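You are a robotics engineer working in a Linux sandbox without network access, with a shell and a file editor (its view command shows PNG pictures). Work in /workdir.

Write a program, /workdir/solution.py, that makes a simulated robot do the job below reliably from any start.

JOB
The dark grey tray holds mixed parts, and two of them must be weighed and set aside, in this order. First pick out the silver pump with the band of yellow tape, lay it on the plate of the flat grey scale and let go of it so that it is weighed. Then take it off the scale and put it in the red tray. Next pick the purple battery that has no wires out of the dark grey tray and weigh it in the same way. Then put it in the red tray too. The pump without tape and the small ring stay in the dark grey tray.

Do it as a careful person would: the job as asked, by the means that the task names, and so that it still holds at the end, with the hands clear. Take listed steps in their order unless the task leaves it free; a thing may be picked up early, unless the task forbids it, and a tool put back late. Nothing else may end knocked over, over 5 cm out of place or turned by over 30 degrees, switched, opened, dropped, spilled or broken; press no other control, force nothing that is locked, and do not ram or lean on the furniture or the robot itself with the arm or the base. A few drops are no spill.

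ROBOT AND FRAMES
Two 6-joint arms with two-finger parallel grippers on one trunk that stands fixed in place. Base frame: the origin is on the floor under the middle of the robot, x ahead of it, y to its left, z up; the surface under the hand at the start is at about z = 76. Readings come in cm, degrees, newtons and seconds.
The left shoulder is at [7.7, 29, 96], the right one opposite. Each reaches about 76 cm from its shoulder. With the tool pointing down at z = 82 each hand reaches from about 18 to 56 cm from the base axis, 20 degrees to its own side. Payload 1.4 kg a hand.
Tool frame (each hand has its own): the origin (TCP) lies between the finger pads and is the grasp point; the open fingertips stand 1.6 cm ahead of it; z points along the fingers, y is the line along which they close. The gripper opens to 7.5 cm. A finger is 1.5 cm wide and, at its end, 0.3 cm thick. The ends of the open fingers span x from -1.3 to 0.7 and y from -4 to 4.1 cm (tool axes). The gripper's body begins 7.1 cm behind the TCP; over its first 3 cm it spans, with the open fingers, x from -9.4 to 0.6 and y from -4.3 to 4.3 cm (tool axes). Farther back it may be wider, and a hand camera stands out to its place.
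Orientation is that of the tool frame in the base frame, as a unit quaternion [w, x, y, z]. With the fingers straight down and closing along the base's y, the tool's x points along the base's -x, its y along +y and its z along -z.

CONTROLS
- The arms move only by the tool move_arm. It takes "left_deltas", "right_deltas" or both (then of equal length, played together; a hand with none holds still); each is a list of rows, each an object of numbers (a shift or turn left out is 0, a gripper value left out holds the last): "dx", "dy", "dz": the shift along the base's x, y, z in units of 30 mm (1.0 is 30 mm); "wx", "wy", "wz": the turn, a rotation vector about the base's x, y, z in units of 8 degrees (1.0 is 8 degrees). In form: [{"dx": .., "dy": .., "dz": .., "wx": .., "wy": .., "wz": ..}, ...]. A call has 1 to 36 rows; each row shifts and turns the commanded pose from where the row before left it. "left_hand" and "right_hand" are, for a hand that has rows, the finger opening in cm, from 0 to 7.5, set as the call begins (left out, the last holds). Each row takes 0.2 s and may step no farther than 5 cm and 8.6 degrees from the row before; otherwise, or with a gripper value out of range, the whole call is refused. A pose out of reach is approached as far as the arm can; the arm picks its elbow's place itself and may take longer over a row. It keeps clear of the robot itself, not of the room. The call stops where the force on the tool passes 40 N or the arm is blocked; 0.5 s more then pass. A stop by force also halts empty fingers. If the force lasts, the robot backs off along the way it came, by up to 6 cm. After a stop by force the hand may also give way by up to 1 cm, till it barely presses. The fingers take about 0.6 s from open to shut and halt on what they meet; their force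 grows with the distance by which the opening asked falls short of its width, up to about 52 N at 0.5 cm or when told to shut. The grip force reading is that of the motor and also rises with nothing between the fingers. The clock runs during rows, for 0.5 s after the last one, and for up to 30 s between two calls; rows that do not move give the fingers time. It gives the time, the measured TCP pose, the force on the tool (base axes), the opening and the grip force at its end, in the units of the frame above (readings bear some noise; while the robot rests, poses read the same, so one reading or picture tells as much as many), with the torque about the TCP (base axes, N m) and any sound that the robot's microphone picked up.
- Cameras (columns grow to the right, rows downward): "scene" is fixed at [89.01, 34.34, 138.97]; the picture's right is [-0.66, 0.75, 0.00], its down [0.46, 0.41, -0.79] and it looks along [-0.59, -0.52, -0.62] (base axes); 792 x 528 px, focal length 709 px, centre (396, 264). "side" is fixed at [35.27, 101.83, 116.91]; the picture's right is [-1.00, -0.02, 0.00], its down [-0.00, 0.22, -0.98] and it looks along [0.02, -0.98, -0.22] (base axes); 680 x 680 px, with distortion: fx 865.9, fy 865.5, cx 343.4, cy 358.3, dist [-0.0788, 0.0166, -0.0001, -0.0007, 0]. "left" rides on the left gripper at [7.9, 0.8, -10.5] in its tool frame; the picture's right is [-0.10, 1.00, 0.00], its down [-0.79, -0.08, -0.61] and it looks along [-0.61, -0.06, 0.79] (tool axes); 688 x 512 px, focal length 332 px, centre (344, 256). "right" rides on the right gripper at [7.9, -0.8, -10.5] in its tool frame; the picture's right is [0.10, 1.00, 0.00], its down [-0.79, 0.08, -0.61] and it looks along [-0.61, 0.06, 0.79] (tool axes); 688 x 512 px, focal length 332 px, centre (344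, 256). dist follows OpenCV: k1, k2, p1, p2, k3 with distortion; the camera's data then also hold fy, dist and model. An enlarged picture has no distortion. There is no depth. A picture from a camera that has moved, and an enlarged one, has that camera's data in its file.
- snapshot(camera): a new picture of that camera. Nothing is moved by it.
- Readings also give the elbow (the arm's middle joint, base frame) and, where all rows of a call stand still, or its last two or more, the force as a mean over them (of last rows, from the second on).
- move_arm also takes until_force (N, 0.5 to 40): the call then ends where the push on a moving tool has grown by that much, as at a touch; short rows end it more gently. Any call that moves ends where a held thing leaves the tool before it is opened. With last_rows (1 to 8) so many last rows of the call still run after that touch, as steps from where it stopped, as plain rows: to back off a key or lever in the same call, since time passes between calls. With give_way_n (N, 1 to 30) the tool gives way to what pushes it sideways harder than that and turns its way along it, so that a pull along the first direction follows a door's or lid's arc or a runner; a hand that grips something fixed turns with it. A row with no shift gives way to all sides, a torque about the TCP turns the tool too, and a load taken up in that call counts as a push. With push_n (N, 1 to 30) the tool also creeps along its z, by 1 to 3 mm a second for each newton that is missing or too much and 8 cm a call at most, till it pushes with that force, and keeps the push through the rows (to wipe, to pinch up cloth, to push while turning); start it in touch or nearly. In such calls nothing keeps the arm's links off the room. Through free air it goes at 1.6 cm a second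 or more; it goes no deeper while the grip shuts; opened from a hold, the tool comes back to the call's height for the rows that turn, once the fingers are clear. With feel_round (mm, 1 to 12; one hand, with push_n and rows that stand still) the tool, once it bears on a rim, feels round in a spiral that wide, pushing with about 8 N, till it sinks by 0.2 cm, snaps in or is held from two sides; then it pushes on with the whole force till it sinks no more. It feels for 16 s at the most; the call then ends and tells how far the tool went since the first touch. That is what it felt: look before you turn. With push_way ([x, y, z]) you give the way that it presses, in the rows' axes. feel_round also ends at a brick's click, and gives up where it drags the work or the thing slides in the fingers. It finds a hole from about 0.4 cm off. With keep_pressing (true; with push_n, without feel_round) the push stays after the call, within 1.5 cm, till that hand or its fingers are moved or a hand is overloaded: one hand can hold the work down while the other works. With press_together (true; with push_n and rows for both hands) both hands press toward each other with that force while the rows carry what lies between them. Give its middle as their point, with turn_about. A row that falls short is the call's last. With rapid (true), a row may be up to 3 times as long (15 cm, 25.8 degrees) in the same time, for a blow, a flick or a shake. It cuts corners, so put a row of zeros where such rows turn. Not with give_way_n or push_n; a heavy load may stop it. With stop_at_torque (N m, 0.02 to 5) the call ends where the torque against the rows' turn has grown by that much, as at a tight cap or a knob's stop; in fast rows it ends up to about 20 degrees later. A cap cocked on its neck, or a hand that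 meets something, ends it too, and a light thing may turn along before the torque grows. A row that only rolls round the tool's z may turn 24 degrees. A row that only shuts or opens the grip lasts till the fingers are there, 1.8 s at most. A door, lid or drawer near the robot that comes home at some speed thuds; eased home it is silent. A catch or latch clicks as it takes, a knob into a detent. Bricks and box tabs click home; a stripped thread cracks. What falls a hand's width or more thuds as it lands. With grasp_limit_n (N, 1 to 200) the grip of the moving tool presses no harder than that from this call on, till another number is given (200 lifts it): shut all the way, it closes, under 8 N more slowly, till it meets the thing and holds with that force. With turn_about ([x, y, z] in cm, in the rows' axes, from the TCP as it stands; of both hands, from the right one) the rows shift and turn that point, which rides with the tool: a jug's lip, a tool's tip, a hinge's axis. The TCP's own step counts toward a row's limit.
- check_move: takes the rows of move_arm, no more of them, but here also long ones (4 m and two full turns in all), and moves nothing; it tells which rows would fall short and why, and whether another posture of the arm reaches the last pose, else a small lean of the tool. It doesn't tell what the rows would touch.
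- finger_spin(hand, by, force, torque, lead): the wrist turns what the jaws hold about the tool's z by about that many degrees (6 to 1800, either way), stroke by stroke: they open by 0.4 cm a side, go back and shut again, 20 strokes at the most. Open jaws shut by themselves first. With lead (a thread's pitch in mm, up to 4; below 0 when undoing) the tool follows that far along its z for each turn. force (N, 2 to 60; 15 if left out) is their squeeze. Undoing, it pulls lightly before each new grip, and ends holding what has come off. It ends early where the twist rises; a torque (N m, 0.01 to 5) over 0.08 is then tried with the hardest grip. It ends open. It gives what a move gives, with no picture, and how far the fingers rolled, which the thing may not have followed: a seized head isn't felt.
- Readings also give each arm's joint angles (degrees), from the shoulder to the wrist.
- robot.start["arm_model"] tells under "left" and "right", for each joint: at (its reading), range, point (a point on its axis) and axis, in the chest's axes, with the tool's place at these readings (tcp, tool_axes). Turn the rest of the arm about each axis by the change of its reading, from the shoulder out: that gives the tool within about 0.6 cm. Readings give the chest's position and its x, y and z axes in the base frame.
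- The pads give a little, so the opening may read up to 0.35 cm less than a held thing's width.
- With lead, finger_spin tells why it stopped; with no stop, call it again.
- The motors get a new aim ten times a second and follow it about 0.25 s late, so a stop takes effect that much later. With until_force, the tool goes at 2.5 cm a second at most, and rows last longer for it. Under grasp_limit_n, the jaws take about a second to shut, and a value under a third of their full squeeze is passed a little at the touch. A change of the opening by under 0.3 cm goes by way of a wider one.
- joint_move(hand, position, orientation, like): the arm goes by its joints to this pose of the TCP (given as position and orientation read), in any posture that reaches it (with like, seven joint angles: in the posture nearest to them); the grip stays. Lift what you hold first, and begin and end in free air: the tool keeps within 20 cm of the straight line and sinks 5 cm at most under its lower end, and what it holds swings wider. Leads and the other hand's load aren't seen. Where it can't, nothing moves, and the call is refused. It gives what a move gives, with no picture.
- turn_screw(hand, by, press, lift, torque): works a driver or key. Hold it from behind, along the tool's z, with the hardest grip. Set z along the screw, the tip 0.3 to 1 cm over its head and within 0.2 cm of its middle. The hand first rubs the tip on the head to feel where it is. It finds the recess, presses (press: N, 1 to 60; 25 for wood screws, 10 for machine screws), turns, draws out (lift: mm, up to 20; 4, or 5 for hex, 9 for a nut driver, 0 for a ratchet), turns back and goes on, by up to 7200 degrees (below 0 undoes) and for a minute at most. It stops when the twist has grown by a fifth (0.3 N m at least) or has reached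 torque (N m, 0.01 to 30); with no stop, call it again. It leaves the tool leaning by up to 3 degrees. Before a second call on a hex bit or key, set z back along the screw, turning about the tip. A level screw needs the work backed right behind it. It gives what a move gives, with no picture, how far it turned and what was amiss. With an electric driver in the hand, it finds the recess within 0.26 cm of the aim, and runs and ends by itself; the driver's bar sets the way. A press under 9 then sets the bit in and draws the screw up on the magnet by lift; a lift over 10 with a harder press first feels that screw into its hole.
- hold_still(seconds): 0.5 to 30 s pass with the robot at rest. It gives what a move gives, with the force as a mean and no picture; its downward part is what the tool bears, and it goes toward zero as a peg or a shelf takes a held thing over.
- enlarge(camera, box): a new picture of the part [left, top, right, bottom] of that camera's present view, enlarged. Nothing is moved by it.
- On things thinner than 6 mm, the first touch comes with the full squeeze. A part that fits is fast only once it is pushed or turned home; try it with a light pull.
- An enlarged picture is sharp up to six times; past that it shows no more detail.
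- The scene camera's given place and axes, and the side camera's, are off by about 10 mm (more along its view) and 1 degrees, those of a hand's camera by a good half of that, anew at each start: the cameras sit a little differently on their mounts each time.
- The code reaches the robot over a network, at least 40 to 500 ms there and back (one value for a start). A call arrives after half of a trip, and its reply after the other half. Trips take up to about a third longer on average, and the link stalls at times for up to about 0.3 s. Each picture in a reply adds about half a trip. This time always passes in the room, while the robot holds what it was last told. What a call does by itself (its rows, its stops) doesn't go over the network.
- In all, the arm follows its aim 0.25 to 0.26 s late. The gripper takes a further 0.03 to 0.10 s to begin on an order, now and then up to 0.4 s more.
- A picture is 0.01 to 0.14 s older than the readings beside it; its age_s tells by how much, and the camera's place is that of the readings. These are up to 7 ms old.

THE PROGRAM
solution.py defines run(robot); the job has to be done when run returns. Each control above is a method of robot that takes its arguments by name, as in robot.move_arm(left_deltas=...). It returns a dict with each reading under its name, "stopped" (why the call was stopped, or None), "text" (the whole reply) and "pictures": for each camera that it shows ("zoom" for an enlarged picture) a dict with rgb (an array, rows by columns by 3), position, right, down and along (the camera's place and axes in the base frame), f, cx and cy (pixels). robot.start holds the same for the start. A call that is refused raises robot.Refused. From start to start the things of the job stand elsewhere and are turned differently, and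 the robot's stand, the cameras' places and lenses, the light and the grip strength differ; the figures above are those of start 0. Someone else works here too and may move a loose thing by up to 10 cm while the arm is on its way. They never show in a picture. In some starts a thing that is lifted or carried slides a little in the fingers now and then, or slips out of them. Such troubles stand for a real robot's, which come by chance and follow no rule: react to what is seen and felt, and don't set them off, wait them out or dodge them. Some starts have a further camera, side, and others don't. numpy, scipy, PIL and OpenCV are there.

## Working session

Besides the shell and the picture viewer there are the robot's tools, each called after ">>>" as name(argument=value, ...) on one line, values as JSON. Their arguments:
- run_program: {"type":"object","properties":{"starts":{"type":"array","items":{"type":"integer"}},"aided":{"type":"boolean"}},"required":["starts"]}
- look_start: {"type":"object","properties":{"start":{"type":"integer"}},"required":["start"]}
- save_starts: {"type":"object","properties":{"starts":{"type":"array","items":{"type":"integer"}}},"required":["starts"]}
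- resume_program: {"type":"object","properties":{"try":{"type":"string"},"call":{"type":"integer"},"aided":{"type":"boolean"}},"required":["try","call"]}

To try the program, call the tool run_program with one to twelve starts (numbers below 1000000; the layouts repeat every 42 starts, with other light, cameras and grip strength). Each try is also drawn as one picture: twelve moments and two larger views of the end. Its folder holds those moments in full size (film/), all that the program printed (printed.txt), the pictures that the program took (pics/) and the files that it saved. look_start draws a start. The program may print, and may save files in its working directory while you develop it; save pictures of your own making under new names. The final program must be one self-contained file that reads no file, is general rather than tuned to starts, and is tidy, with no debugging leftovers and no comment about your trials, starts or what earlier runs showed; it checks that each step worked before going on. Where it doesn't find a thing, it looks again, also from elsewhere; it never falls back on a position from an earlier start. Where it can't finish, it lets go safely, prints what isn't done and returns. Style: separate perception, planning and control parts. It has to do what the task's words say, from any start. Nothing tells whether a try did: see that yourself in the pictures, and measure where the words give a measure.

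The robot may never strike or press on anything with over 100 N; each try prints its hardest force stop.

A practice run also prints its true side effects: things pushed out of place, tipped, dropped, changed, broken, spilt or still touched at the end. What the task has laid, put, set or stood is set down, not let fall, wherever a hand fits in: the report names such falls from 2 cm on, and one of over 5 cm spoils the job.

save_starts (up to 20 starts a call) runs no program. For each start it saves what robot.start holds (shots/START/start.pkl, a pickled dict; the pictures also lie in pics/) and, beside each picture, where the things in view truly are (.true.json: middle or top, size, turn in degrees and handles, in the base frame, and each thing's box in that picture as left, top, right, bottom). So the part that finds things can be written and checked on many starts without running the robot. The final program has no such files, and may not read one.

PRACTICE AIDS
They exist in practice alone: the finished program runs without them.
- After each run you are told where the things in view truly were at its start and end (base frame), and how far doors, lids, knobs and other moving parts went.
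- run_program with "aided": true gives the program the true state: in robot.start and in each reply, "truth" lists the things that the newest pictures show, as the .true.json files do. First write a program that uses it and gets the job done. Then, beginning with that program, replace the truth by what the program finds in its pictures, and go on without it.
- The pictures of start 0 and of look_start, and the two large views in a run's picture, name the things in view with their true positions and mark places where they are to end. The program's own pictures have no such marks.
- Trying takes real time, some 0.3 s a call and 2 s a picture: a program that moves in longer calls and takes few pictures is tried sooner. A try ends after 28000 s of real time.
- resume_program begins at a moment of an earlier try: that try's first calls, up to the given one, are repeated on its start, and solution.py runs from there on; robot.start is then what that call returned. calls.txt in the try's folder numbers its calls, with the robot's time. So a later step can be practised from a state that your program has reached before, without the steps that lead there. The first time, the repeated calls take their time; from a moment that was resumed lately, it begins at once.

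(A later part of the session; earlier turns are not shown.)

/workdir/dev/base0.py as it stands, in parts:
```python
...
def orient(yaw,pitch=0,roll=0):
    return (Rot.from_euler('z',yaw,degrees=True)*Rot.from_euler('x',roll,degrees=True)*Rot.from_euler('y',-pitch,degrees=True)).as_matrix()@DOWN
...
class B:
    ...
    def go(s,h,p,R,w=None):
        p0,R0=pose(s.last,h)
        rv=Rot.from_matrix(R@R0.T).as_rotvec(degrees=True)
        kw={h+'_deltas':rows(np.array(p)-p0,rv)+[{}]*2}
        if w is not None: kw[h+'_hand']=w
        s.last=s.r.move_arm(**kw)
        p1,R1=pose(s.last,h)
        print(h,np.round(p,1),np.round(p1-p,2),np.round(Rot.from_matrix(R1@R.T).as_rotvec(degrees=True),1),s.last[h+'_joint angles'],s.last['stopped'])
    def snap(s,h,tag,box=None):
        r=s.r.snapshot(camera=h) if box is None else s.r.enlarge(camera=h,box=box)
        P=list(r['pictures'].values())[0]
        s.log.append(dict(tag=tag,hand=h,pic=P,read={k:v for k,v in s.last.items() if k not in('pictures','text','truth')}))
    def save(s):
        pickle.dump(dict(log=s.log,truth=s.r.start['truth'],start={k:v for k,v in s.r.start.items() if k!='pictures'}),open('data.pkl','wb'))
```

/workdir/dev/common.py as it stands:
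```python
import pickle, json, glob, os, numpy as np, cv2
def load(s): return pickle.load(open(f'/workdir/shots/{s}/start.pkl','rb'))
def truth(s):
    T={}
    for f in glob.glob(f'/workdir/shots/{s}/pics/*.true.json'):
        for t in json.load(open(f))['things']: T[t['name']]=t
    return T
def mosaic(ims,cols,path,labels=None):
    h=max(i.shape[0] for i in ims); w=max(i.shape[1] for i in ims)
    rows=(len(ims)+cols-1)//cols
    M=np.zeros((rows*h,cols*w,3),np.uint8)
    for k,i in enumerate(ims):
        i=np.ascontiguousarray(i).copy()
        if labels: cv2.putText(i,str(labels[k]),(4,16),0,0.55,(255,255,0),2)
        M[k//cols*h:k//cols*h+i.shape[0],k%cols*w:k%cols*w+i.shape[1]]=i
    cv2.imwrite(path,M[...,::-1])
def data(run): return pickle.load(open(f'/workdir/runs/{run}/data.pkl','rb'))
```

View /tmp/a.png

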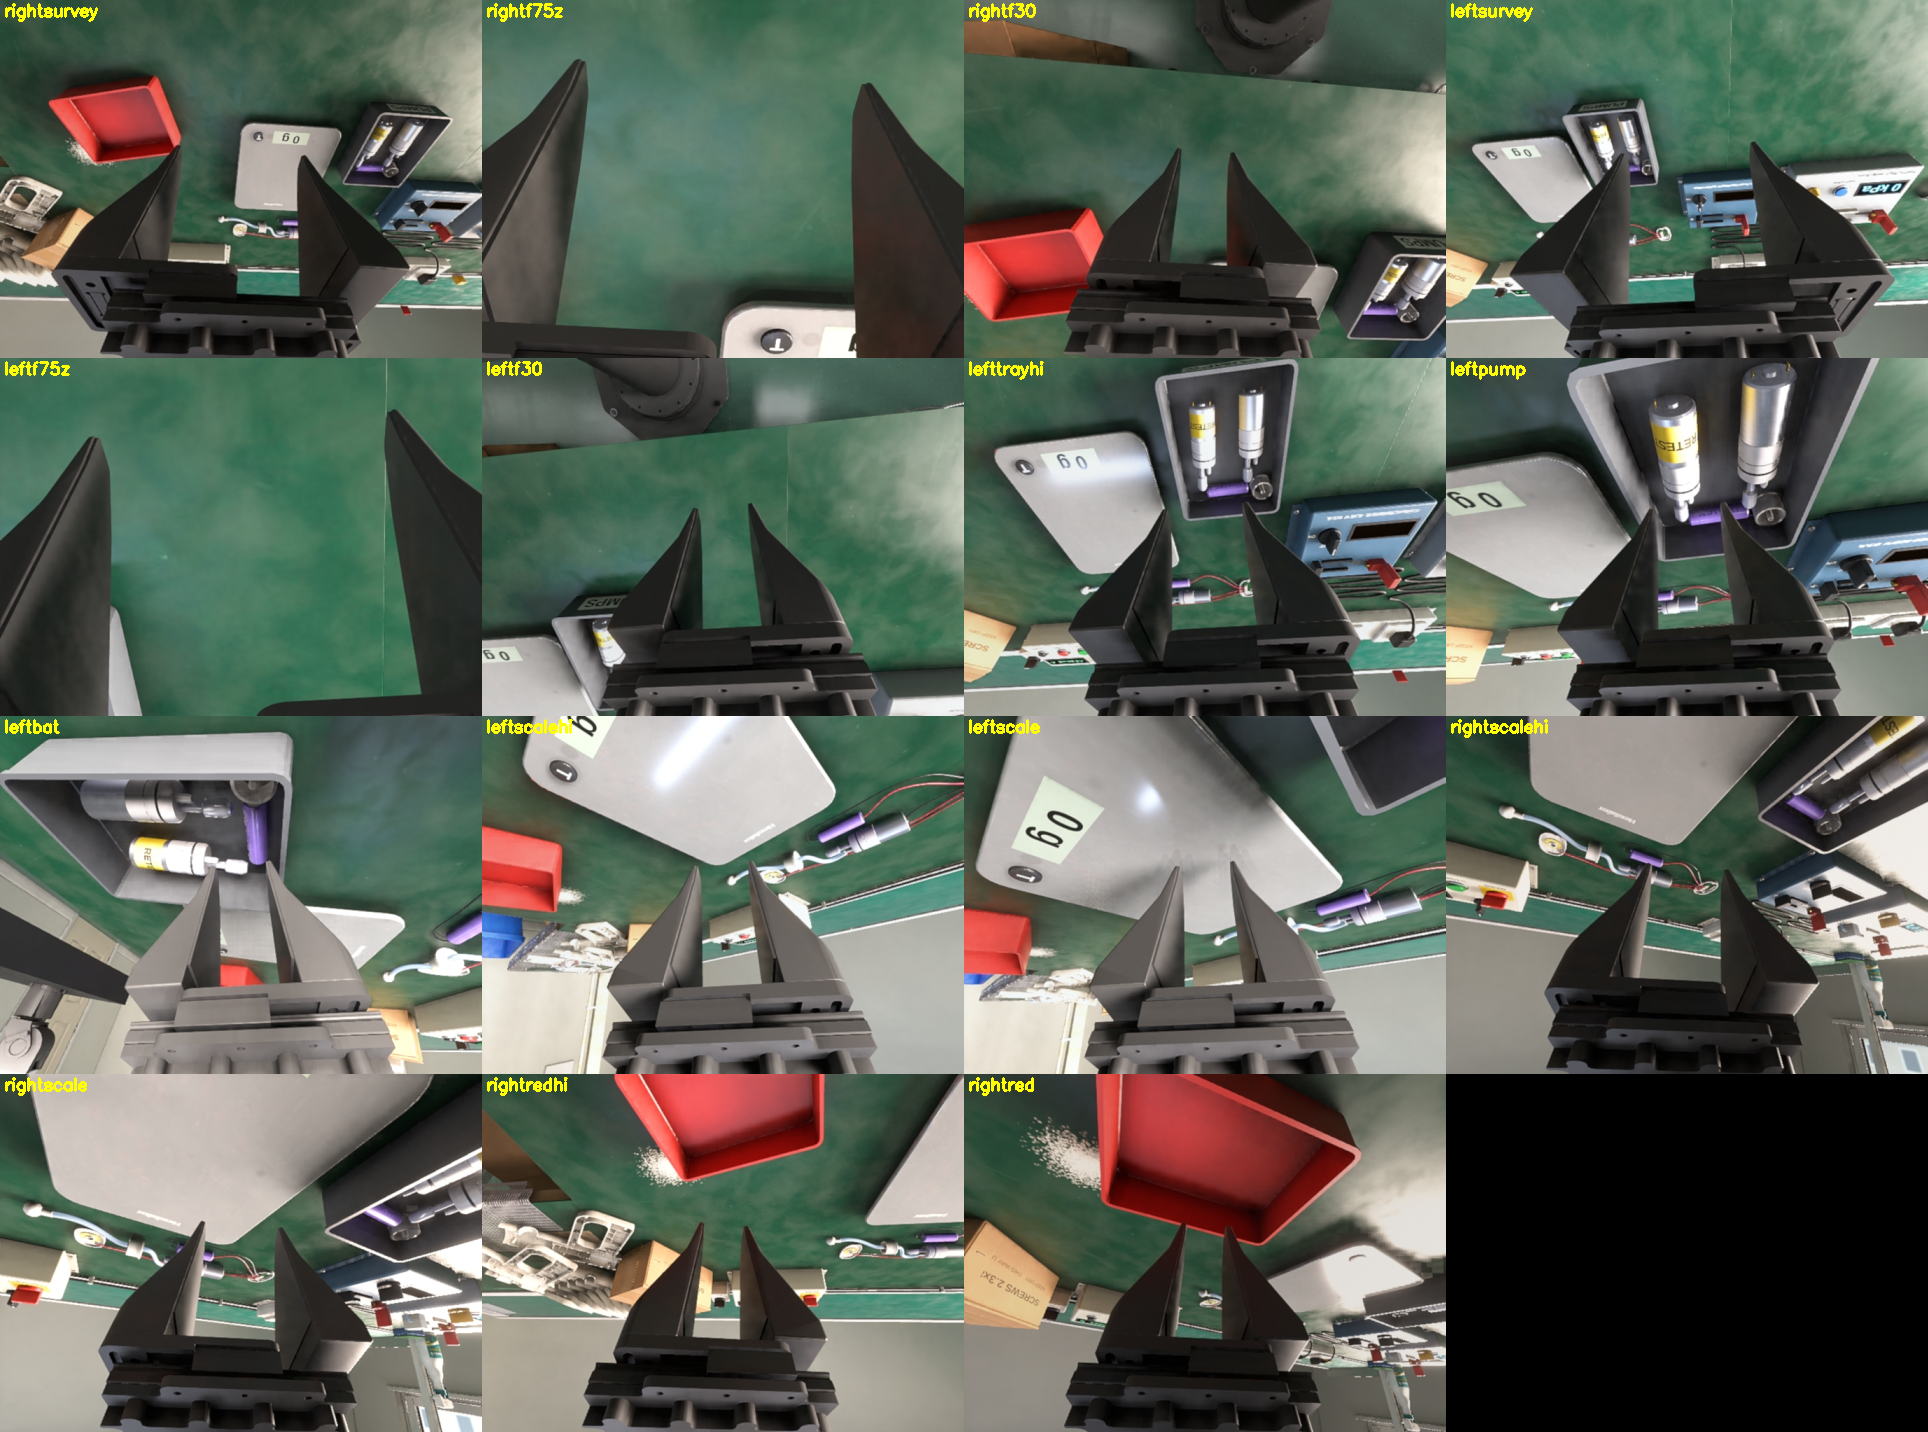

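```bash
cd /workdir/dev; cat > ov.py <<'E'
from common import *
def proj(P,X):
    d=X-P['position']; z=d@P['along']
    return np.stack([P['cx']+P['f']*(d@P['right'])/z,P['cy']+P['f']*(d@P['down'])/z],-1),z
ims=[];lab=[]
for run in ['004_start0','004_start7','004_start13']:
    D=data(run); T={t['name']:t for t in D['truth']}
    for l in D['log']:
        if (l['hand'],l['tag']) not in [('left','trayhi'),('left','bat'),('left','scale'),('right','red')]: continue
        P=l['pic']; im=P['rgb'].copy()
        for n in ['pump tray','reject tray','bench scale']:
            t=T[n]; a=np.radians(t['yaw']); R=np.array([[np.cos(a),-np.sin(a)],[np.sin(a),np.cos(a)]])
            c=np.array([[1,1],[1,-1],[-1,-1],[-1,1],[1,1]])*np.array(t['size'][:2])/2
            c=np.concatenate([np.linspace(c[i],c[i+1],30) for i in range(4)])@R.T+t['centre'][:2]
            uv,z=proj(P,np.c_[c,np.full(len(c),t['foot_top_z'][1])])
            for u in uv[z>1]: cv2.circle(im,tuple(np.clip(u,-9999,9999).astype(int)),2,(0,255,255),-1)
        ims.append(cv2.resize(im,None,fx=.65,fy=.65,interpolation=cv2.INTER_AREA)); lab.append(run[4:]+l['tag'])
mosaic(ims,4,'/tmp/a.png',lab)
E
python3 ov.py
```

```text
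(no output)
```

View /tmp/a.png

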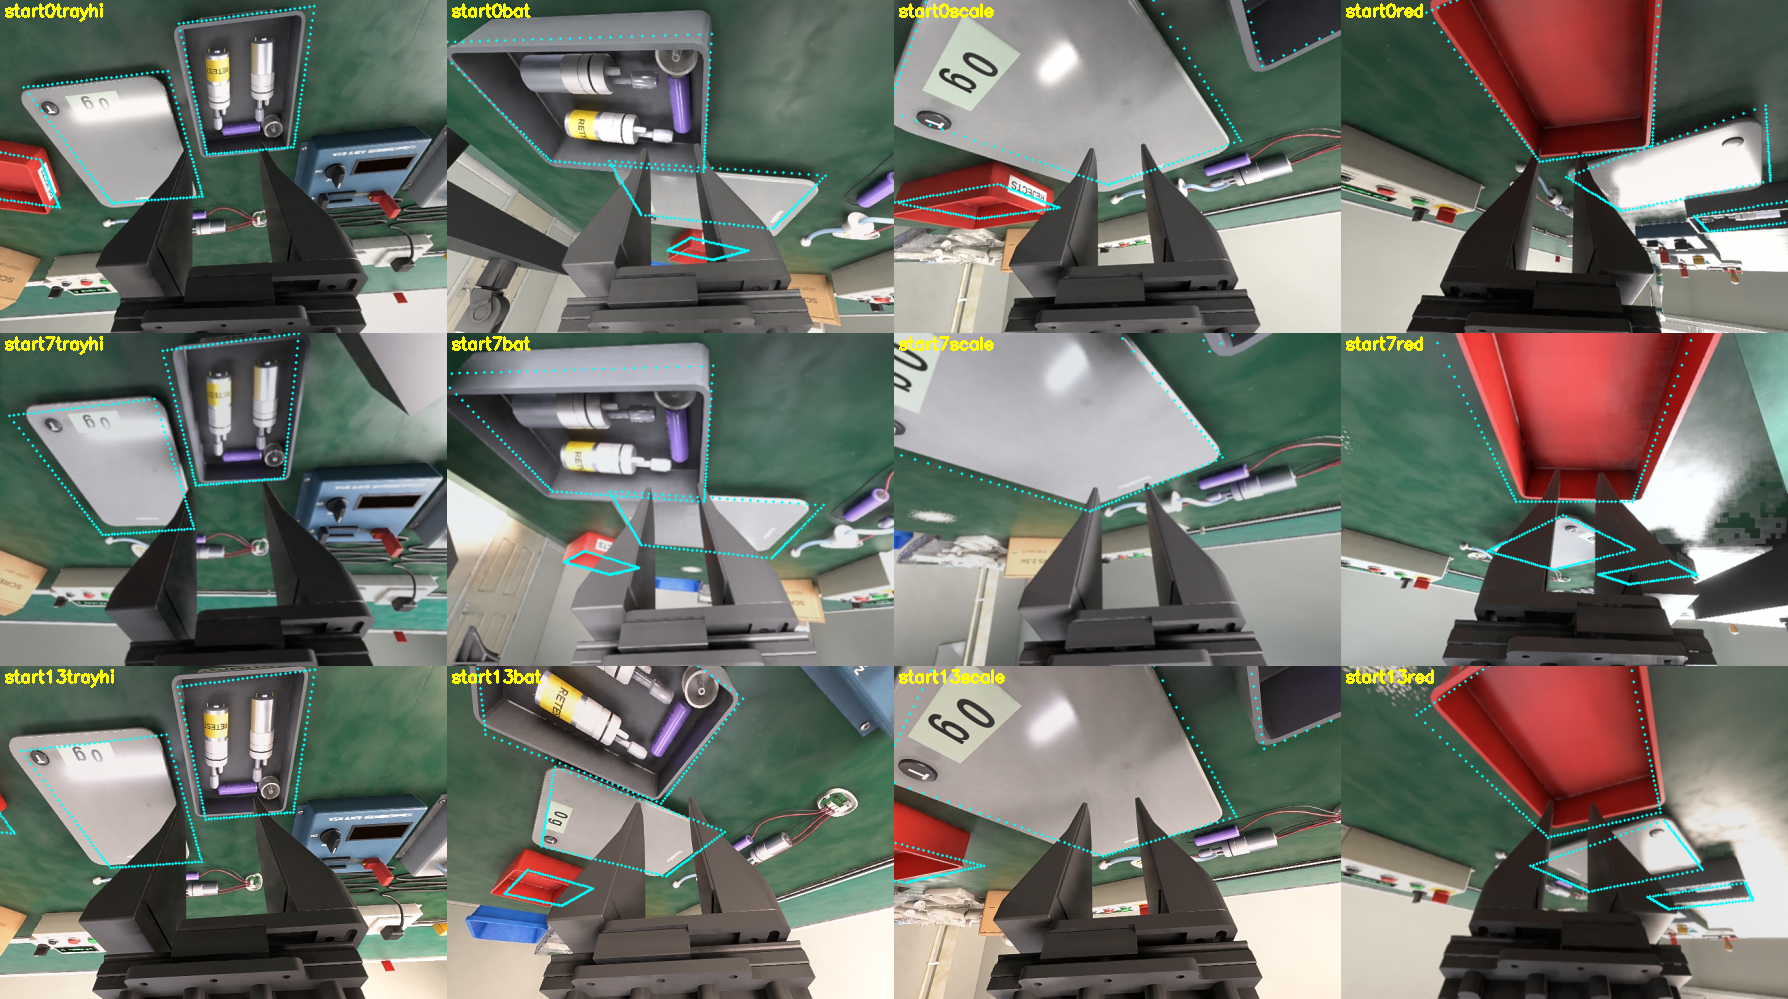

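```bash
cd /workdir; cp dev/base0.py solution.py; cat >> solution.py <<'E'
def run(robot):
    import builtins
    pr=builtins.print; globals()['print']=lambda *a:None
    b=B(robot); T={t['name']:t for t in robot.start['truth']}
    tray=np.array(T['pump tray']['centre']); pump=np.array(T['yellow-taped pump']['centre'])
    def box(P,X,r):
        d=X-P['position']; z=d@P['along']; u=P['cx']+P['f']*(d@P['right'])/z; v=P['cy']+P['f']*(d@P['down'])/z; k=P['f']*r/z
        return [int(max(0,u-k)),int(max(0,v-k*.75)),int(min(P['rgb'].shape[1],u+k)),int(min(P['rgb'].shape[0],v+k*.75))]
    for h,s in (('right',-1),('left',1)):
        b.go(h,[29,30*s,86],orient(0,-18),7.5)
        for w in (7.5,5,2.5,0.6):
            b.last=robot.move_arm(**{h+'_deltas':[{}]*4,h+'_hand':w})
            b.snap(h,'f%g'%w,[154,170,534,453])
    h='left'
    b.go(h,[30,25,96],orient(0,0),7.5)
    b.go(h,[tray[0]+1,tray[1],92],orient(0,-12),7.5); b.snap(h,'top'); P=b.log[-1]['pic']
    b.snap(h,'topz',box(P,tray+[0,0,1],11)); b.snap(h,'pumpz',box(P,pump,6.5))
    b.go(h,[tray[0]+1,tray[1]-4,90],orient(-75,-5),7.5); b.snap(h,'top2'); P=b.log[-1]['pic']; b.snap(h,'pumpz2',box(P,pump+[1,0,0],7))
    b.go(h,[30,30,96],orient(0,0),7.5)
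    h='right'; sc=np.array(T['bench scale']['centre'])
    b.go(h,[30,-20,97],orient(0,0),7.5)
    b.go(h,[sc[0]-4,sc[1],95],orient(0,-3),7.5); b.snap(h,'scale'); P=b.log[-1]['pic']; b.snap(h,'scalez',box(P,sc,17))
    b.snap('side','sscale',box(robot.start['pictures']['side'],sc,14))
    b.snap('scene','cscale',box(robot.start['pictures']['scene'],sc+[-3,7,0],20))
    b.save()
E
```

```text
(no output)
```

>>> run_program(starts=[2,14], aided=true)

```text
start 2: the program ran to its end; ended at 40 s after 33 calls; force stops 0; side effects: none; picture: runs/005_start2/film.png
truly, at the start (base frame, cm): yellow-taped pump middle [40.0, 14.5, 77.5], turned -4.0 degrees; bench scale pan top [49.8, 0.0, 77.8], turned -90.0 degrees; reject tray middle [28.1, -16.5, 78.0], turned 1.0 degrees; bare battery cell middle [45.4, 16.9, 77.0], turned -89.0 degrees; bare pump middle [39.4, 19.6, 77.5], turned 0.0 degrees; pump tray middle [40.0, 17.0, 78.0], turned -90.0 degrees; bench scale tare button middle [39.4, -5.5, 77.9], slid to -0.0 (shut 0.0, open 0.2); spare bottle collar middle [45.6, 21.1, 77.1], turned -90.0 degrees; bench scale middle [48.0, 0.0, 76.9], turned -90.0 degrees; charger power switch middle [52.6, 30.0, 80.5], turned to 0.0 degrees (shut 0.0, open 90.0); charger contact slide middle [59.0, 38.6, 81.4], slid to 1.6 (shut 0.0, open 1.6); black cell lead middle [64.2, 10.6, 76.3]; red cell lead middle [65.6, 14.2, 76.4]; laid-out set's battery cell middle [64.9, 6.5, 76.7], turned 90.0 degrees; laid-out set's intake weight middle [64.9, -10.7, 76.7], turned 90.0 degrees
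truly, at the end (base frame, cm): yellow-taped pump middle [40.0, 14.5, 77.5], turned -4.0 degrees; bench scale pan top [49.8, 0.0, 77.8], turned -90.0 degrees; reject tray middle [28.1, -16.5, 78.0], turned 1.0 degrees; bare battery cell middle [45.4, 16.9, 77.0], turned -89.0 degrees; bench scale tare button middle [39.4, -5.5, 77.9], slid to -0.0 (shut 0.0, open 0.2); bench scale middle [48.0, 0.0, 76.9], turned -90.0 degrees; bare pump middle [39.4, 19.6, 77.5], turned 0.0 degrees; pump tray middle [40.0, 17.0, 78.0], turned -90.0 degrees; spare bottle collar middle [45.6, 21.1, 77.1], turned -90.0 degrees; charger power switch middle [52.6, 30.0, 80.5], turned to 0.0 degrees (shut 0.0, open 90.0); laid-out set's intake weight middle [64.9, -10.7, 76.7], turned 90.0 degrees; intake tube middle [65.7, -5.7, 76.8]; laid-out set's bottle collar middle [66.7, -0.9, 77.4], turned 143.0 degrees; charger contact slide middle [59.0, 38.6, 81.4], slid to 1.6 (shut 0.0, open 1.6); laid-out set's battery cell middle [64.9, 6.5, 76.7], turned 90.0 degrees; feed tube middle [68.4, 2.6, 77.6]
truly, parts that move: bench scale tare button slides from 0 (shut) to 2 (open) mm: -0 at the start, -0 to -0 on the way, -0 at the end; charger power switch turns from 0 (shut) to 90 (open) degrees: 0 at the start, 0 to 0 on the way, 0 at the end; charger contact slide slides from 0 (shut) to 16 (open) mm: 16 at the start, 16 to 16 on the way, 16 at the end; tester vent valve turns from 0 (shut) to 90 (open) degrees: 0 at the start, 0 to 0 on the way, 0 at the end

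start 14: the program ran to its end; ended at 34 s after 33 calls; force stops 0; side effects: none; picture: runs/005_start14/film.png
truly, at the start (base frame, cm): yellow-taped pump middle [40.0, 4.5, 77.5], turned -4.0 degrees; bench scale pan top [49.8, -10.0, 77.8], turned -90.0 degrees; reject tray middle [40.9, -28.9, 78.0], turned -14.0 degrees; bare battery cell middle [45.4, 6.9, 77.0], turned -89.0 degrees; bench scale tare button middle [39.4, -15.5, 77.9], slid to -0.0 (shut 0.0, open 0.2); bench scale middle [48.0, -10.0, 76.9], turned -90.0 degrees; tester vent valve middle [52.6, 41.3, 80.9], turned to 0.0 degrees (shut 0.0, open 90.0); tester run button middle [52.6, 46.7, 80.2], slid to -0.0 (shut 0.0, open 0.3); pump tray middle [40.0, 7.0, 78.0], turned -90.0 degrees; bare pump middle [39.4, 9.6, 77.5], turned 0.0 degrees; charger contact slide middle [59.0, 28.6, 81.4], slid to 1.6 (shut 0.0, open 1.6); charger power switch middle [52.6, 20.0, 80.5], turned to 0.0 degrees (shut 0.0, open 90.0); tester clamp slide middle [60.2, 56.4, 81.9], slid to 2.0 (shut 0.0, open 2.0); spare bottle collar middle [45.6, 11.1, 77.1], turned -90.0 degrees; laid-out set's intake weight middle [64.9, -20.8, 76.7], turned 90.0 degrees; intake tube middle [65.7, -15.7, 76.8]
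truly, at the end (base frame, cm): yellow-taped pump middle [40.0, 4.5, 77.5], turned -4.0 degrees; bench scale pan top [49.8, -10.0, 77.8], turned -90.0 degrees; reject tray middle [40.9, -28.9, 78.0], turned -14.0 degrees; bare battery cell middle [45.4, 6.9, 77.0], turned -89.0 degrees; bench scale tare button middle [39.4, -15.5, 77.9], slid to -0.0 (shut 0.0, open 0.2); bench scale middle [48.0, -10.0, 76.9], turned -90.0 degrees; pump tray middle [40.0, 7.0, 78.0], turned -90.0 degrees; bare pump middle [39.4, 9.6, 77.5], turned 0.0 degrees; charger power switch middle [52.6, 20.0, 80.5], turned to 0.0 degrees (shut 0.0, open 90.0); spare bottle collar middle [45.6, 11.1, 77.1], turned -90.0 degrees; tester vent valve middle [52.6, 41.3, 80.9], turned to 0.0 degrees (shut 0.0, open 90.0); intake tube middle [65.7, -15.7, 76.8]; laid-out set's bottle collar middle [66.7, -10.9, 77.4], turned 143.0 degrees; laid-out set's battery cell middle [64.9, -3.5, 76.7], turned 90.0 degrees; laid-out set's intake weight middle [64.9, -20.8, 76.7], turned 90.0 degrees; black cell lead middle [64.2, 0.6, 76.3]
truly, parts that move: bench scale tare button slides from 0 (shut) to 2 (open) mm: -0 at the start, -0 to -0 on the way, -0 at the end; tester vent valve turns from 0 (shut) to 90 (open) degrees: 0 at the start, 0 to 0 on the way, 0 at the end; tester run button slides from 0 (shut) to 3 (open) mm: -0 at the start, -0 to -0 on the way, -0 at the end; charger contact slide slides from 0 (shut) to 16 (open) mm: 16 at the start, 16 to 16 on the way, 16 at the end; charger power switch turns from 0 (shut) to 90 (open) degrees: 0 at the start, 0 to 0 on the way, 0 at the end; tester clamp slide slides from 0 (shut) to 20 (open) mm: 20 at the start, 20 to 20 on the way, 20 at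 the end
```

```bash
cd /workdir/dev; python3 -c "
from common import *
L=data('005_start2')['log']
L=[l for l in L if (l['hand'],l['tag']) in [('left','f7.5'),('left','f0.6'),('left','topz'),('left','pumpz2'),('right','scalez'),('side','sscale')]]
mosaic([l['pic']['rgb'][:540] for l in L],3,'/tmp/a.png',[l['hand']+l['tag'] for l in L])
"
```

```text
(no output)
```

View /tmp/a.png

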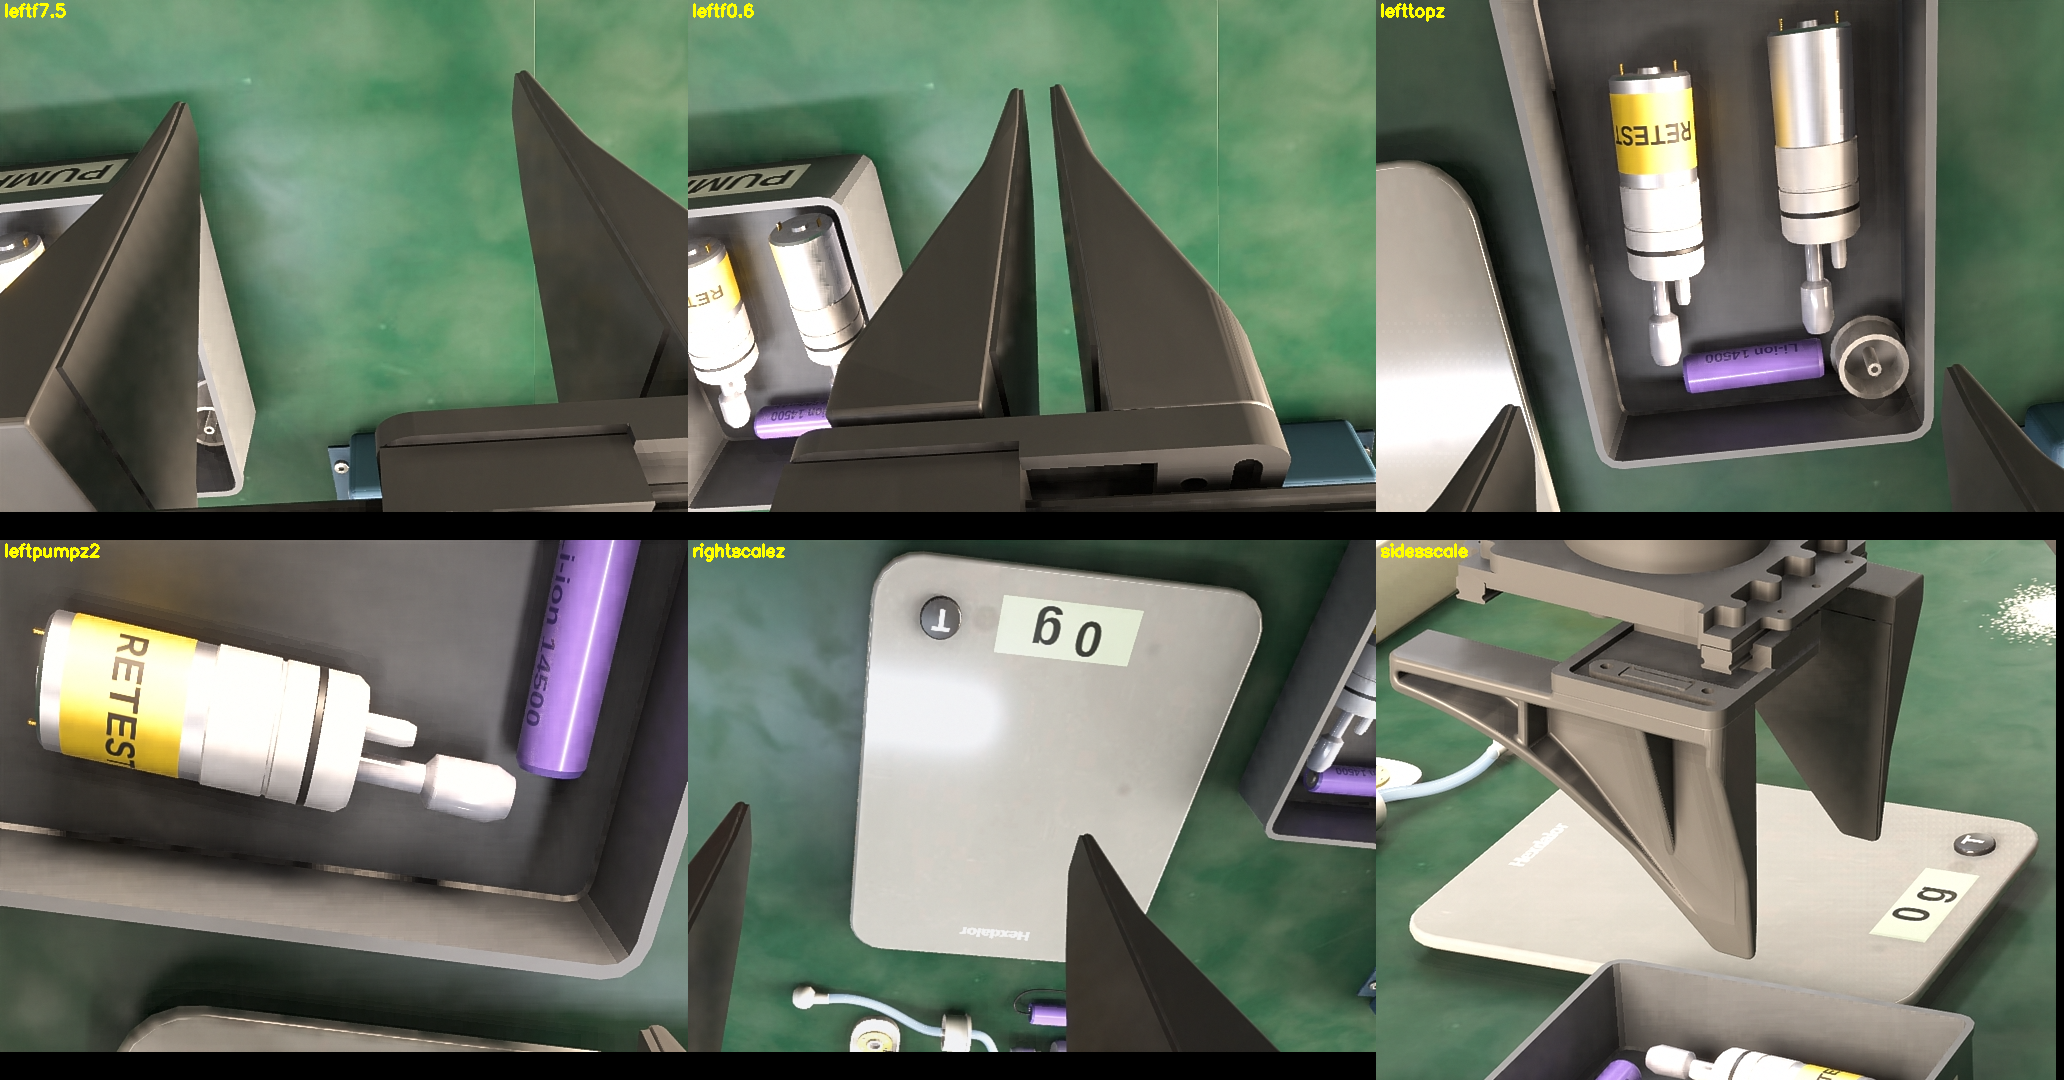

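```bash
cd /workdir/dev; cat > p0.py <<'E'
import cv2
import numpy as np
from scipy.spatial.transform import Rotation


def turn(vector):
    """Rotation matrix (or a stack of them) for a rotation vector in degrees."""
    return Rotation.from_rotvec(np.asarray(vector, float), degrees=True).as_matrix()


def turn_vector(matrix):
    return Rotation.from_matrix(matrix).as_rotvec(degrees=True)


def unit(vector):
    return vector / np.maximum(np.linalg.norm(vector, axis=-1, keepdims=True), 1e-9)


def pose(rotation=np.eye(3), position=(0, 0, 0)):
    """Homogeneous transform (or a stack of them)."""
    rotation, position = np.asarray(rotation, float), np.asarray(position, float)
    result = np.zeros(np.broadcast_shapes(rotation.shape[:-2], position.shape[:-1]) + (4, 4))
    result[..., :3, :3], result[..., :3, 3], result[..., 3, 3] = rotation, position, 1
    return result


def flat_pose(x, y, z, yaw):
    x, y, z, yaw = np.broadcast_arrays(x, y, z, yaw)
    spin = turn(yaw.reshape(-1, 1) * [0, 0, 1]).reshape(yaw.shape + (3, 3))
    return pose(spin, np.stack([x, y, z], -1))


def nudge(change):
    """Transform for [shift, rotation vector]."""
    change = np.asarray(change, float)
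    return pose(turn(change[..., 3:]), change[..., :3])


def apply(transform, points):
    return points @ np.swapaxes(transform[..., :3, :3], -1, -2) + transform[..., None, :3, 3]


inv = np.linalg.inv


def trace(corners, step):
    """Evenly spaced points along a polyline, each with its direction: rows of six numbers."""
    corners = np.asarray(corners, float)
    run = np.r_[0, np.cumsum(np.linalg.norm(np.diff(corners, axis=0), axis=1))]
    count = max(2, int(run[-1] / step))
    at = (np.arange(count) + 0.5) * run[-1] / count
    piece = np.searchsorted(run, at) - 1
    along = unit(corners[piece + 1] - corners[piece])
    return np.c_[corners[piece] + along * (at - run[piece])[:, None], along]


class Picture:
    """A hand camera's picture with its edges."""
    BINS = 12

    def __init__(self, shot):
        self.rgb = np.ascontiguousarray(shot['rgb'])
        self.height, self.width = self.rgb.shape[:2]
        self.focal = shot['f']
        self.centre = np.array([shot['cx'], shot['cy']]) - 0.5
        self.nominal = pose(np.column_stack([shot['right'], shot['down'], shot['along']]), shot['position'])
        self.smooth = cv2.GaussianBlur(self.rgb.astype(np.float32), (0, 0), 0.8)
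        level = 16 * np.sqrt(self.smooth + 8)
        self.gx = cv2.Sobel(level, cv2.CV_32F, 1, 0, scale=1 / 8)
        self.gy = cv2.Sobel(level, cv2.CV_32F, 0, 1, scale=1 / 8)
        self.hide(np.zeros((self.height, self.width), bool))

    def hide(self, hidden):
        """Leaves these pixels out, and maps the distance to the nearest edge of each direction."""
        self.hidden = hidden
        xx, yy, xy = (self.gx ** 2).mean(2), (self.gy ** 2).mean(2), (self.gx * self.gy).mean(2)
        strength, angle = np.sqrt(xx + yy), np.arctan2(2 * xy, xx - yy) / 2
        self.faint = max(1.5, 2 * float(np.median(strength)))
        dx, dy = [(16 * strength * part(angle)).astype(np.int16) for part in (np.cos, np.sin)]
        edges = (cv2.Canny(dx, dy, 16 * self.faint, 32 * self.faint, L2gradient=True) > 0) & ~hidden
        self.distance = np.empty((self.BINS, self.height, self.width), np.float32)
        for k in range(self.BINS):
            alike = np.cos(2 * (angle - k * np.pi / self.BINS)) > np.cos(np.radians(32))
            self.distance[k] = cv2.distanceTransform((~(edges & alike)).astype(np.uint8), cv2.DIST_L2, 3)

    def pixels(self, points):
        """Pixel places of points given in the camera's frame."""
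        return self.centre + self.focal * points[..., :2] / np.maximum(points[..., 2:], 0.5)

    def index(self, pixels):
        """Row, column and visibility of pixel places."""
        column = np.clip(pixels[..., 0] + 0.5, 0, self.width - 1).astype(int)
        row = np.clip(pixels[..., 1] + 0.5, 0, self.height - 1).astype(int)
        inside = (column > 1) & (column < self.width - 2) & (row > 1) & (row < self.height - 2)
        return row, column, inside & ~self.hidden[row, column]

    def draw(self, placing, outline):
        """Pixel places and edge normals of an outline that `placing` puts into the camera's frame."""
        here = self.pixels(apply(placing, outline[:, :3]))
        ahead = self.pixels(apply(placing, outline[:, :3] + 0.05 * outline[:, 3:])) - here
        return here, unit(ahead[..., ::-1] * [1, -1])

    def nearness(self, placing, outline, reach, unseen=0.4):
        """For each outline point, how near a like-directed edge lies (0 to 1), and whether it is in view."""
        here, normal = self.draw(placing, outline)
        row, column, seen = self.index(here)
        k = np.rint(np.arctan2(normal[..., 1], normal[..., 0]) * self.BINS / np.pi).astype(int) % self.BINS
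        return np.where(seen, 1 / (1 + (self.distance[k, row, column] / reach) ** 2), unseen), seen

    def edge_offsets(self, here, normal, reach):
        """Signed distance along each normal to the likeliest edge, and that edge's weight."""
        steps = np.arange(-2 * reach - 1, 2 * reach + 1.01, 0.5)
        probe = (here[:, None] + steps[:, None] * normal[:, None]).astype(np.float32)
        gx, gy = [cv2.remap(g, probe[..., 0], probe[..., 1], cv2.INTER_CUBIC) for g in (self.gx, self.gy)]
        nx, ny = normal[:, 0, None, None], normal[:, 1, None, None]
        across = np.sqrt(((gx * nx + gy * ny) ** 2).mean(2))
        along = np.sqrt(((gy * nx - gx * ny) ** 2).mean(2))
        before, middle, after = across[:, :-2], across[:, 1:-1], across[:, 2:]
        peak = (middle > before) & (middle >= after) & (middle > self.faint) & (middle > 2 * along[:, 1:-1])
        place = steps[1:-1] + 0.25 * (after - before) / np.maximum(2 * middle - before - after, 1e-6)
        weight = peak * middle / (middle + 3 * self.faint) / (1 + (place / reach) ** 2) ** 2
        each, best = np.arange(len(here)), weight.argmax(1)
        weight = weight[each, best] * self.index(here)[2]
        return np.where(weight > 0, place[each, best], 0), weight
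E
cat > fing.py <<'E'
from common import *; from p0 import *
from scipy.optimize import least_squares
np.set_printoptions(precision=2,suppress=True,linewidth=200)
def mount0(side):
    al=unit(np.array([-.61,-.06*side,.79])); r=unit(np.array([-.1*side,1,0])); r=unit(r-al*(r@al))
    return pose(np.column_stack([r,np.cross(al,r),al]),[7.92,.78*side,-10.5])
def model(q,w):
    A=np.array([[q[0],q[1],1.5],[q[2],q[3],q[4]],[q[5],q[6],-2.5]])
    B=np.array([[q[7],q[12],1.6+q[13]],[q[8],q[12],q[9]],[q[10],q[12],-2.2]])
    out=[]
    for s in (1,-1):
        f=lambda C:np.c_[C[:,0],s*(w/2+C[:,1]),C[:,2]]
        def seg(C,n): return np.c_[np.linspace(C[0],C[1],n+2)[1:-1],np.tile(unit(C[1]-C[0]),(n,1))]
        a,b=f(A),f(B)
        out+=[seg(a[:2],10),seg(a[1:],20)]
        if w>4: out+=[seg(b[:2],8),seg(b[1:],20)]
        out+=[seg(f(np.array([[q[11],0.05,1.55],[q[11],.22,1.55]])),3)]
    return np.concatenate(out)
q0=np.array([.55,.33,.6,.75,-.2,.65,2.0,.5,-.6,1.6,-3.9,.6,0,0])
G=[]
for run in ['004_start0','004_start7','004_start13','004_start17','005_start2','005_start14']:
    D=data(run)
    for h,s in (('left',1),('right',-1)):
        L=[l for l in D['log'] if l['hand']==h and l['tag'] in('f75z','f30','f7.5','f5','f2.5','f0.6')]
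        G.append((s,[(Picture(l['pic']),l['read'][h+'_gripper_width']) for l in L]))
rng=np.random.default_rng(0); M=[]
for s,pics in G:
    m=np.zeros(6); sg=np.array([.7,.7,.7,.3,.3,.3])
    for it in range(12):
        X=m+sg*rng.normal(size=(800,6)); sc=0
        for P,w in pics: sc=sc+P.nearness(inv(mount0(s)@nudge(X)),model(q0,w),max(2,12*.75**it)*P.focal/332)[0].mean(1)
        e=X[np.argsort(-sc)[:50]]; m=e.mean(0); sg=.6*e.std(0)+.4*sg*.8
    M.append(m)
M=np.array(M); q=q0.copy()
for reach in [6,4,3,2,1.5,1.5,1,1]:
    obs=[]
    for (s,pics),m in zip(G,M):
        o=[]
        for P,w in pics:
            here,n=P.draw(inv(mount0(s)@nudge(m)),model(q,w)); d,wt=P.edge_offsets(here,n,reach*P.focal/450)
            o.append((here+d[:,None]*n,n,np.sqrt(wt)*332/P.focal))
        obs.append(o)
    def res(x):
        q=x[:len(q0)]; M=x[len(q0):].reshape(-1,6); r=[(q-q0)/.6,(M/[.5,.5,.5,.5,.5,.5]).ravel(),[(q[9]-1.6)*10,q[13]*10]]
        for (s,pics),m,o in zip(G,M,obs):
            for (P,w),(u,n,wt) in zip(pics,o):
                r.append(((P.pixels(apply(inv(mount0(s)@nudge(m)),model(q,w)[:,:3]))-u)*n).sum(1)*wt/.5)
        return np.concatenate(r)
    R=least_squares(res,np.r_[q,M.ravel()],max_nfev=4); q=R.x[:len(q0)]; M=R.x[len(q0):].reshape(-1,6)
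    print(reach,q,np.sqrt((R.fun**2).mean())*.5)
print(M, M.mean(0),M.std(0))
ims=[]
for k in (8,9):
  for P,w in G[k][1][::3]:
    im=cv2.resize(P.rgb,None,fx=2,fy=2); here,n=P.draw(inv(mount0(G[k][0])@nudge(M[k])),model(q,w))
    for u in here: cv2.circle(im,tuple(np.rint(u*2+.5).astype(int)),2,(255,0,255),-1)
    ims.append(im[60:560,200:1200])
mosaic(ims,2,'/tmp/a.png')
E
time python3 fing.py
```

```text
6 [ 0.18  0.43  0.83  0.73 -1.19  0.66  1.35  0.04 -1.02  1.49 -3.39  0.06  0.06  0.3 ] 0.6157115108707353
4 [ 0.24  0.48  0.84  0.7  -1.06  0.77  1.35 -0.71 -1.01  1.47 -3.45  0.09  0.06  0.14] 0.4055620688754937
3 [ 0.43  0.47  0.85  0.73 -0.85  0.79  1.47 -0.94 -1.2   1.41 -3.61  0.23  0.05  0.05] 0.33464771477894584
2 [ 0.6   0.44  0.84  0.72 -0.67  0.82  1.51 -1.05 -1.36  1.37 -3.69  0.33  0.06  0.05] 0.2492220540769001
1.5 [ 0.69  0.4   0.82  0.72 -0.63  0.83  1.51 -1.07 -1.45  1.32 -3.72  0.41  0.06  0.04] 0.20626476760164586
1.5 [ 0.75  0.38  0.82  0.72 -0.6   0.83  1.51 -1.1  -1.5   1.29 -3.74  0.44  0.07  0.05] 0.20283177773444572
1 [ 0.77  0.37  0.82  0.72 -0.61  0.83  1.5  -1.09 -1.5   1.29 -3.74  0.44  0.07  0.05] 0.1768618284755348
1 [ 0.78  0.37  0.82  0.72 -0.62  0.83  1.5  -1.09 -1.51  1.29 -3.75  0.43  0.07  0.05] 0.175111750787256
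[[ 0.02 -0.7   0.49  0.13 -0.21  0.11]
 [ 0.49 -0.92  0.49  0.21 -0.24 -0.43]
 [-0.52 -1.04  0.42  0.31  0.81  0.13]
 [-0.89 -0.28  1.01  0.28  0.01 -0.18]
 [ 0.25 -0.03  1.02  0.07  0.37  0.65]
 [-0.37 -0.1   0.53  0.02 -0.31  0.17]
 [ 0.05 -0.28  0.54 -0.31 -0.43  0.3 ]
 [ 0.03 -0.26 -0.01  0.04 -0.22  0.25]
 [-0.2  -0.36  0.74  0.61  0.08  0.35]
 [ 0.11 -0.58 -1.01  0.14 -0.04 -0.31]
 [-0.21 -0.54 -0.14  0.33  0.02 -0.36]
 [-0.15 -0.31  0.72 -0.14 -0.31  0.02]] [-0.12 -0.45  0.4   0.14 -0.04  0.06] [0.35 0.3  0.54 0.23 0.33 0.31]
real	1m35.024s
user	1m36.344s
sys	0m1.663s
```

View /tmp/a.png

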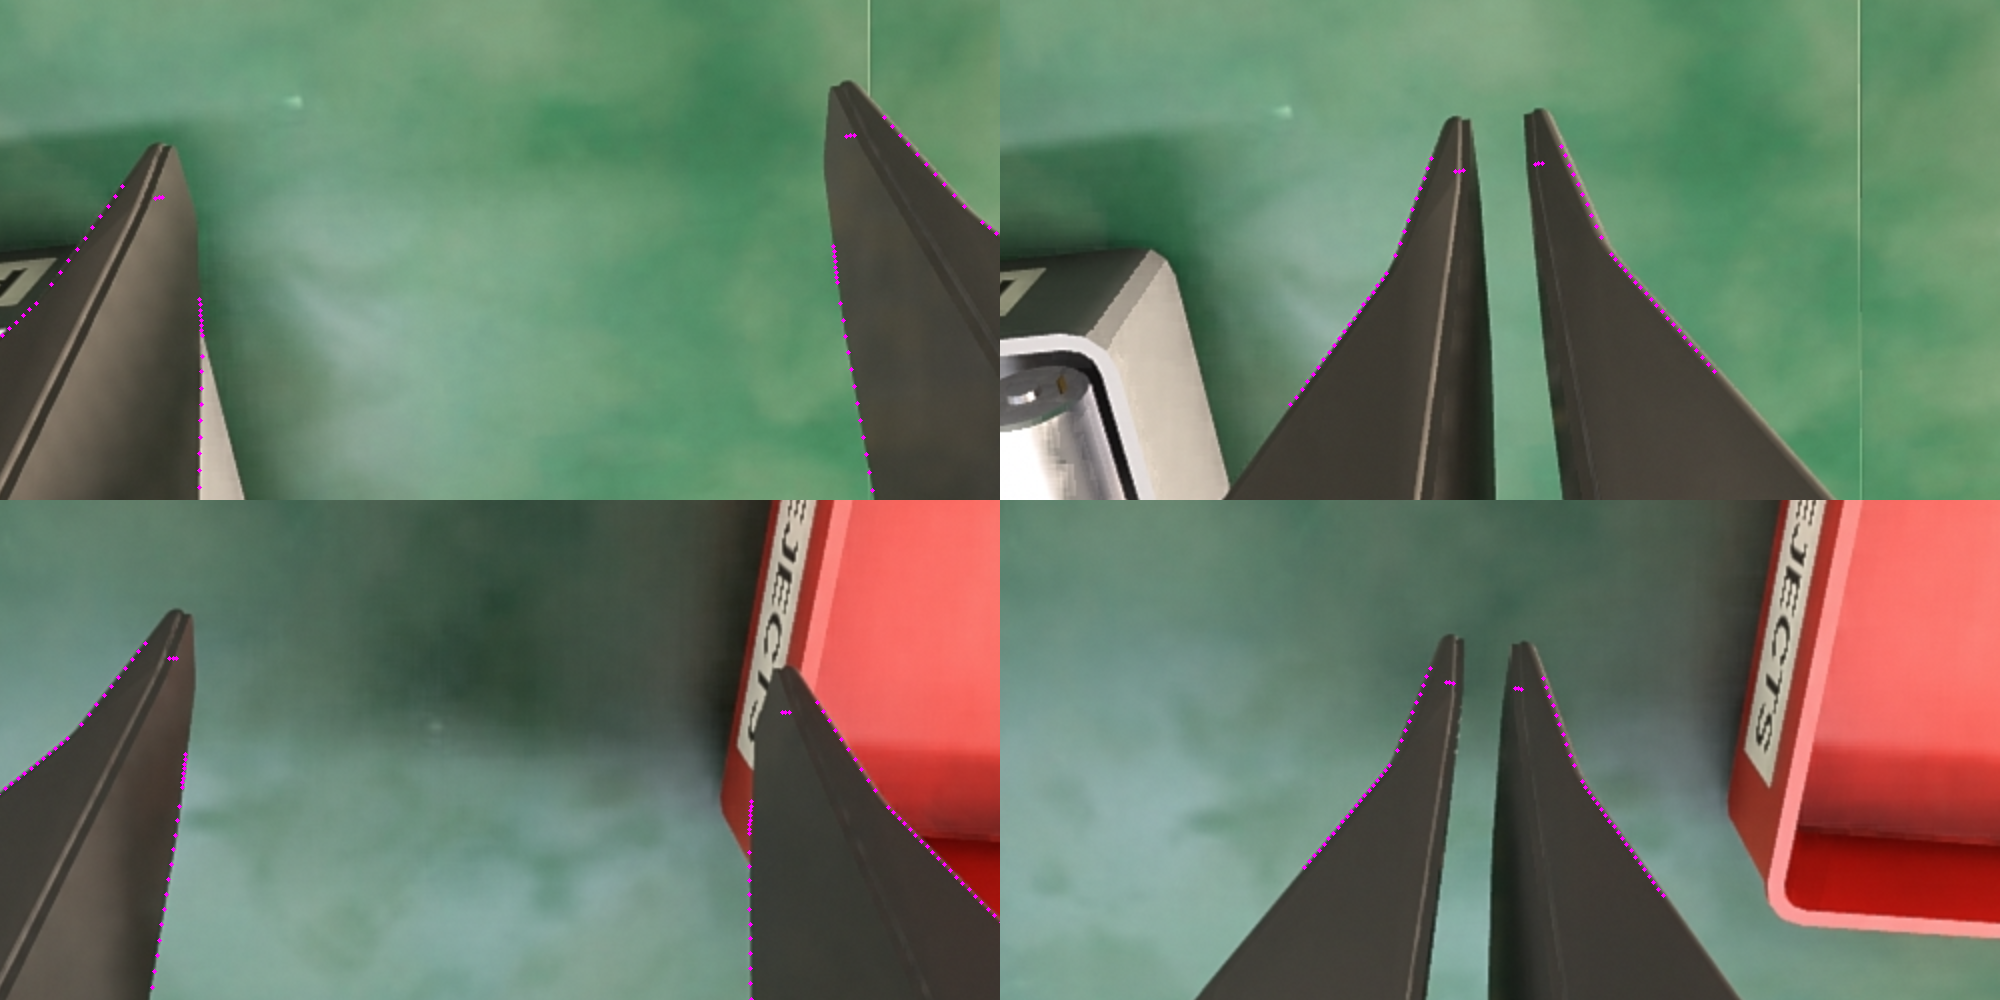

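```bash
cd /workdir/dev; python3 - <<'E'
s=open('fing.py').read()
s=s.replace("q0=np.array([.55,.33,.6,.75,-.2,.65,2.0,.5,-.6,1.6,-3.9,.6,0,0])","q0=np.array([.5,.3,.6,.72,-1.3,.6,1.5,.45,-.75,1.6,-4.0,.55,0.05,0])")
s=s.replace("q[6],-2.5]","q[6],-3.2]").replace("q[12],-2.2]","q[12],-2.8]").replace("[q[11],0.05,1.55],[q[11],.22,1.55]])),3)","[q[11],0.08,1.55],[q[11],.24,1.55]])),6)")
s=s.replace("[(q[9]-1.6)*10,q[13]*10]","[(q[9]-1.6)*30,q[13]*30,(q[11]-.55)*10]")
s=s.replace("    ims.append(im[60:560,200:1200])","    ims.append(im[60:460,200:1200])")
open('fing.py','w').write(s)
E
time python3 fing.py | tail -15
```

```text
1.5 [ 0.64  0.24  0.68  0.71 -1.25  0.69  1.53 -0.84 -0.92  1.61 -3.91  0.59  0.07 -0.01] 0.20780950376314697
1 [ 0.62  0.25  0.66  0.71 -1.2   0.67  1.55 -0.69 -0.99  1.61 -3.97  0.6   0.07 -0.02] 0.1750449702052941
1 [ 0.58  0.26  0.62  0.71 -1.13  0.63  1.57  0.45 -1.09  1.59 -4.05  0.6   0.07 -0.  ] 0.1713673957012778
[[ 0.03 -0.22  0.22  0.13 -0.19  0.02]
 [ 0.45 -0.4   0.23  0.41 -0.16 -0.43]
 [-0.48 -0.59  0.15  0.19  0.74  0.16]
 [-0.89  0.02  0.74 -0.71 -0.13 -0.05]
 [ 0.27  0.45  0.75  0.09  0.34  0.58]
 [-0.4   0.38  0.25  0.02 -0.28  0.25]
 [ 0.05  0.18  0.27 -0.42 -0.36  0.21]
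 [-0.    0.21 -0.28 -0.01 -0.17  0.27]
 [-0.2   0.09  0.46  0.41  0.19  0.32]
 [ 0.07 -0.06 -1.28  0.24  0.03 -0.12]
 [-0.21 -0.12 -0.43  0.03  0.09 -0.37]
 [-0.19  0.16  0.44 -0.21 -0.25 -0.03]] [-0.12  0.01  0.13  0.02 -0.01  0.07] [0.34 0.29 0.54 0.31 0.3  0.28]
real	1m48.787s
user	1m50.037s
sys	0m1.606s
```

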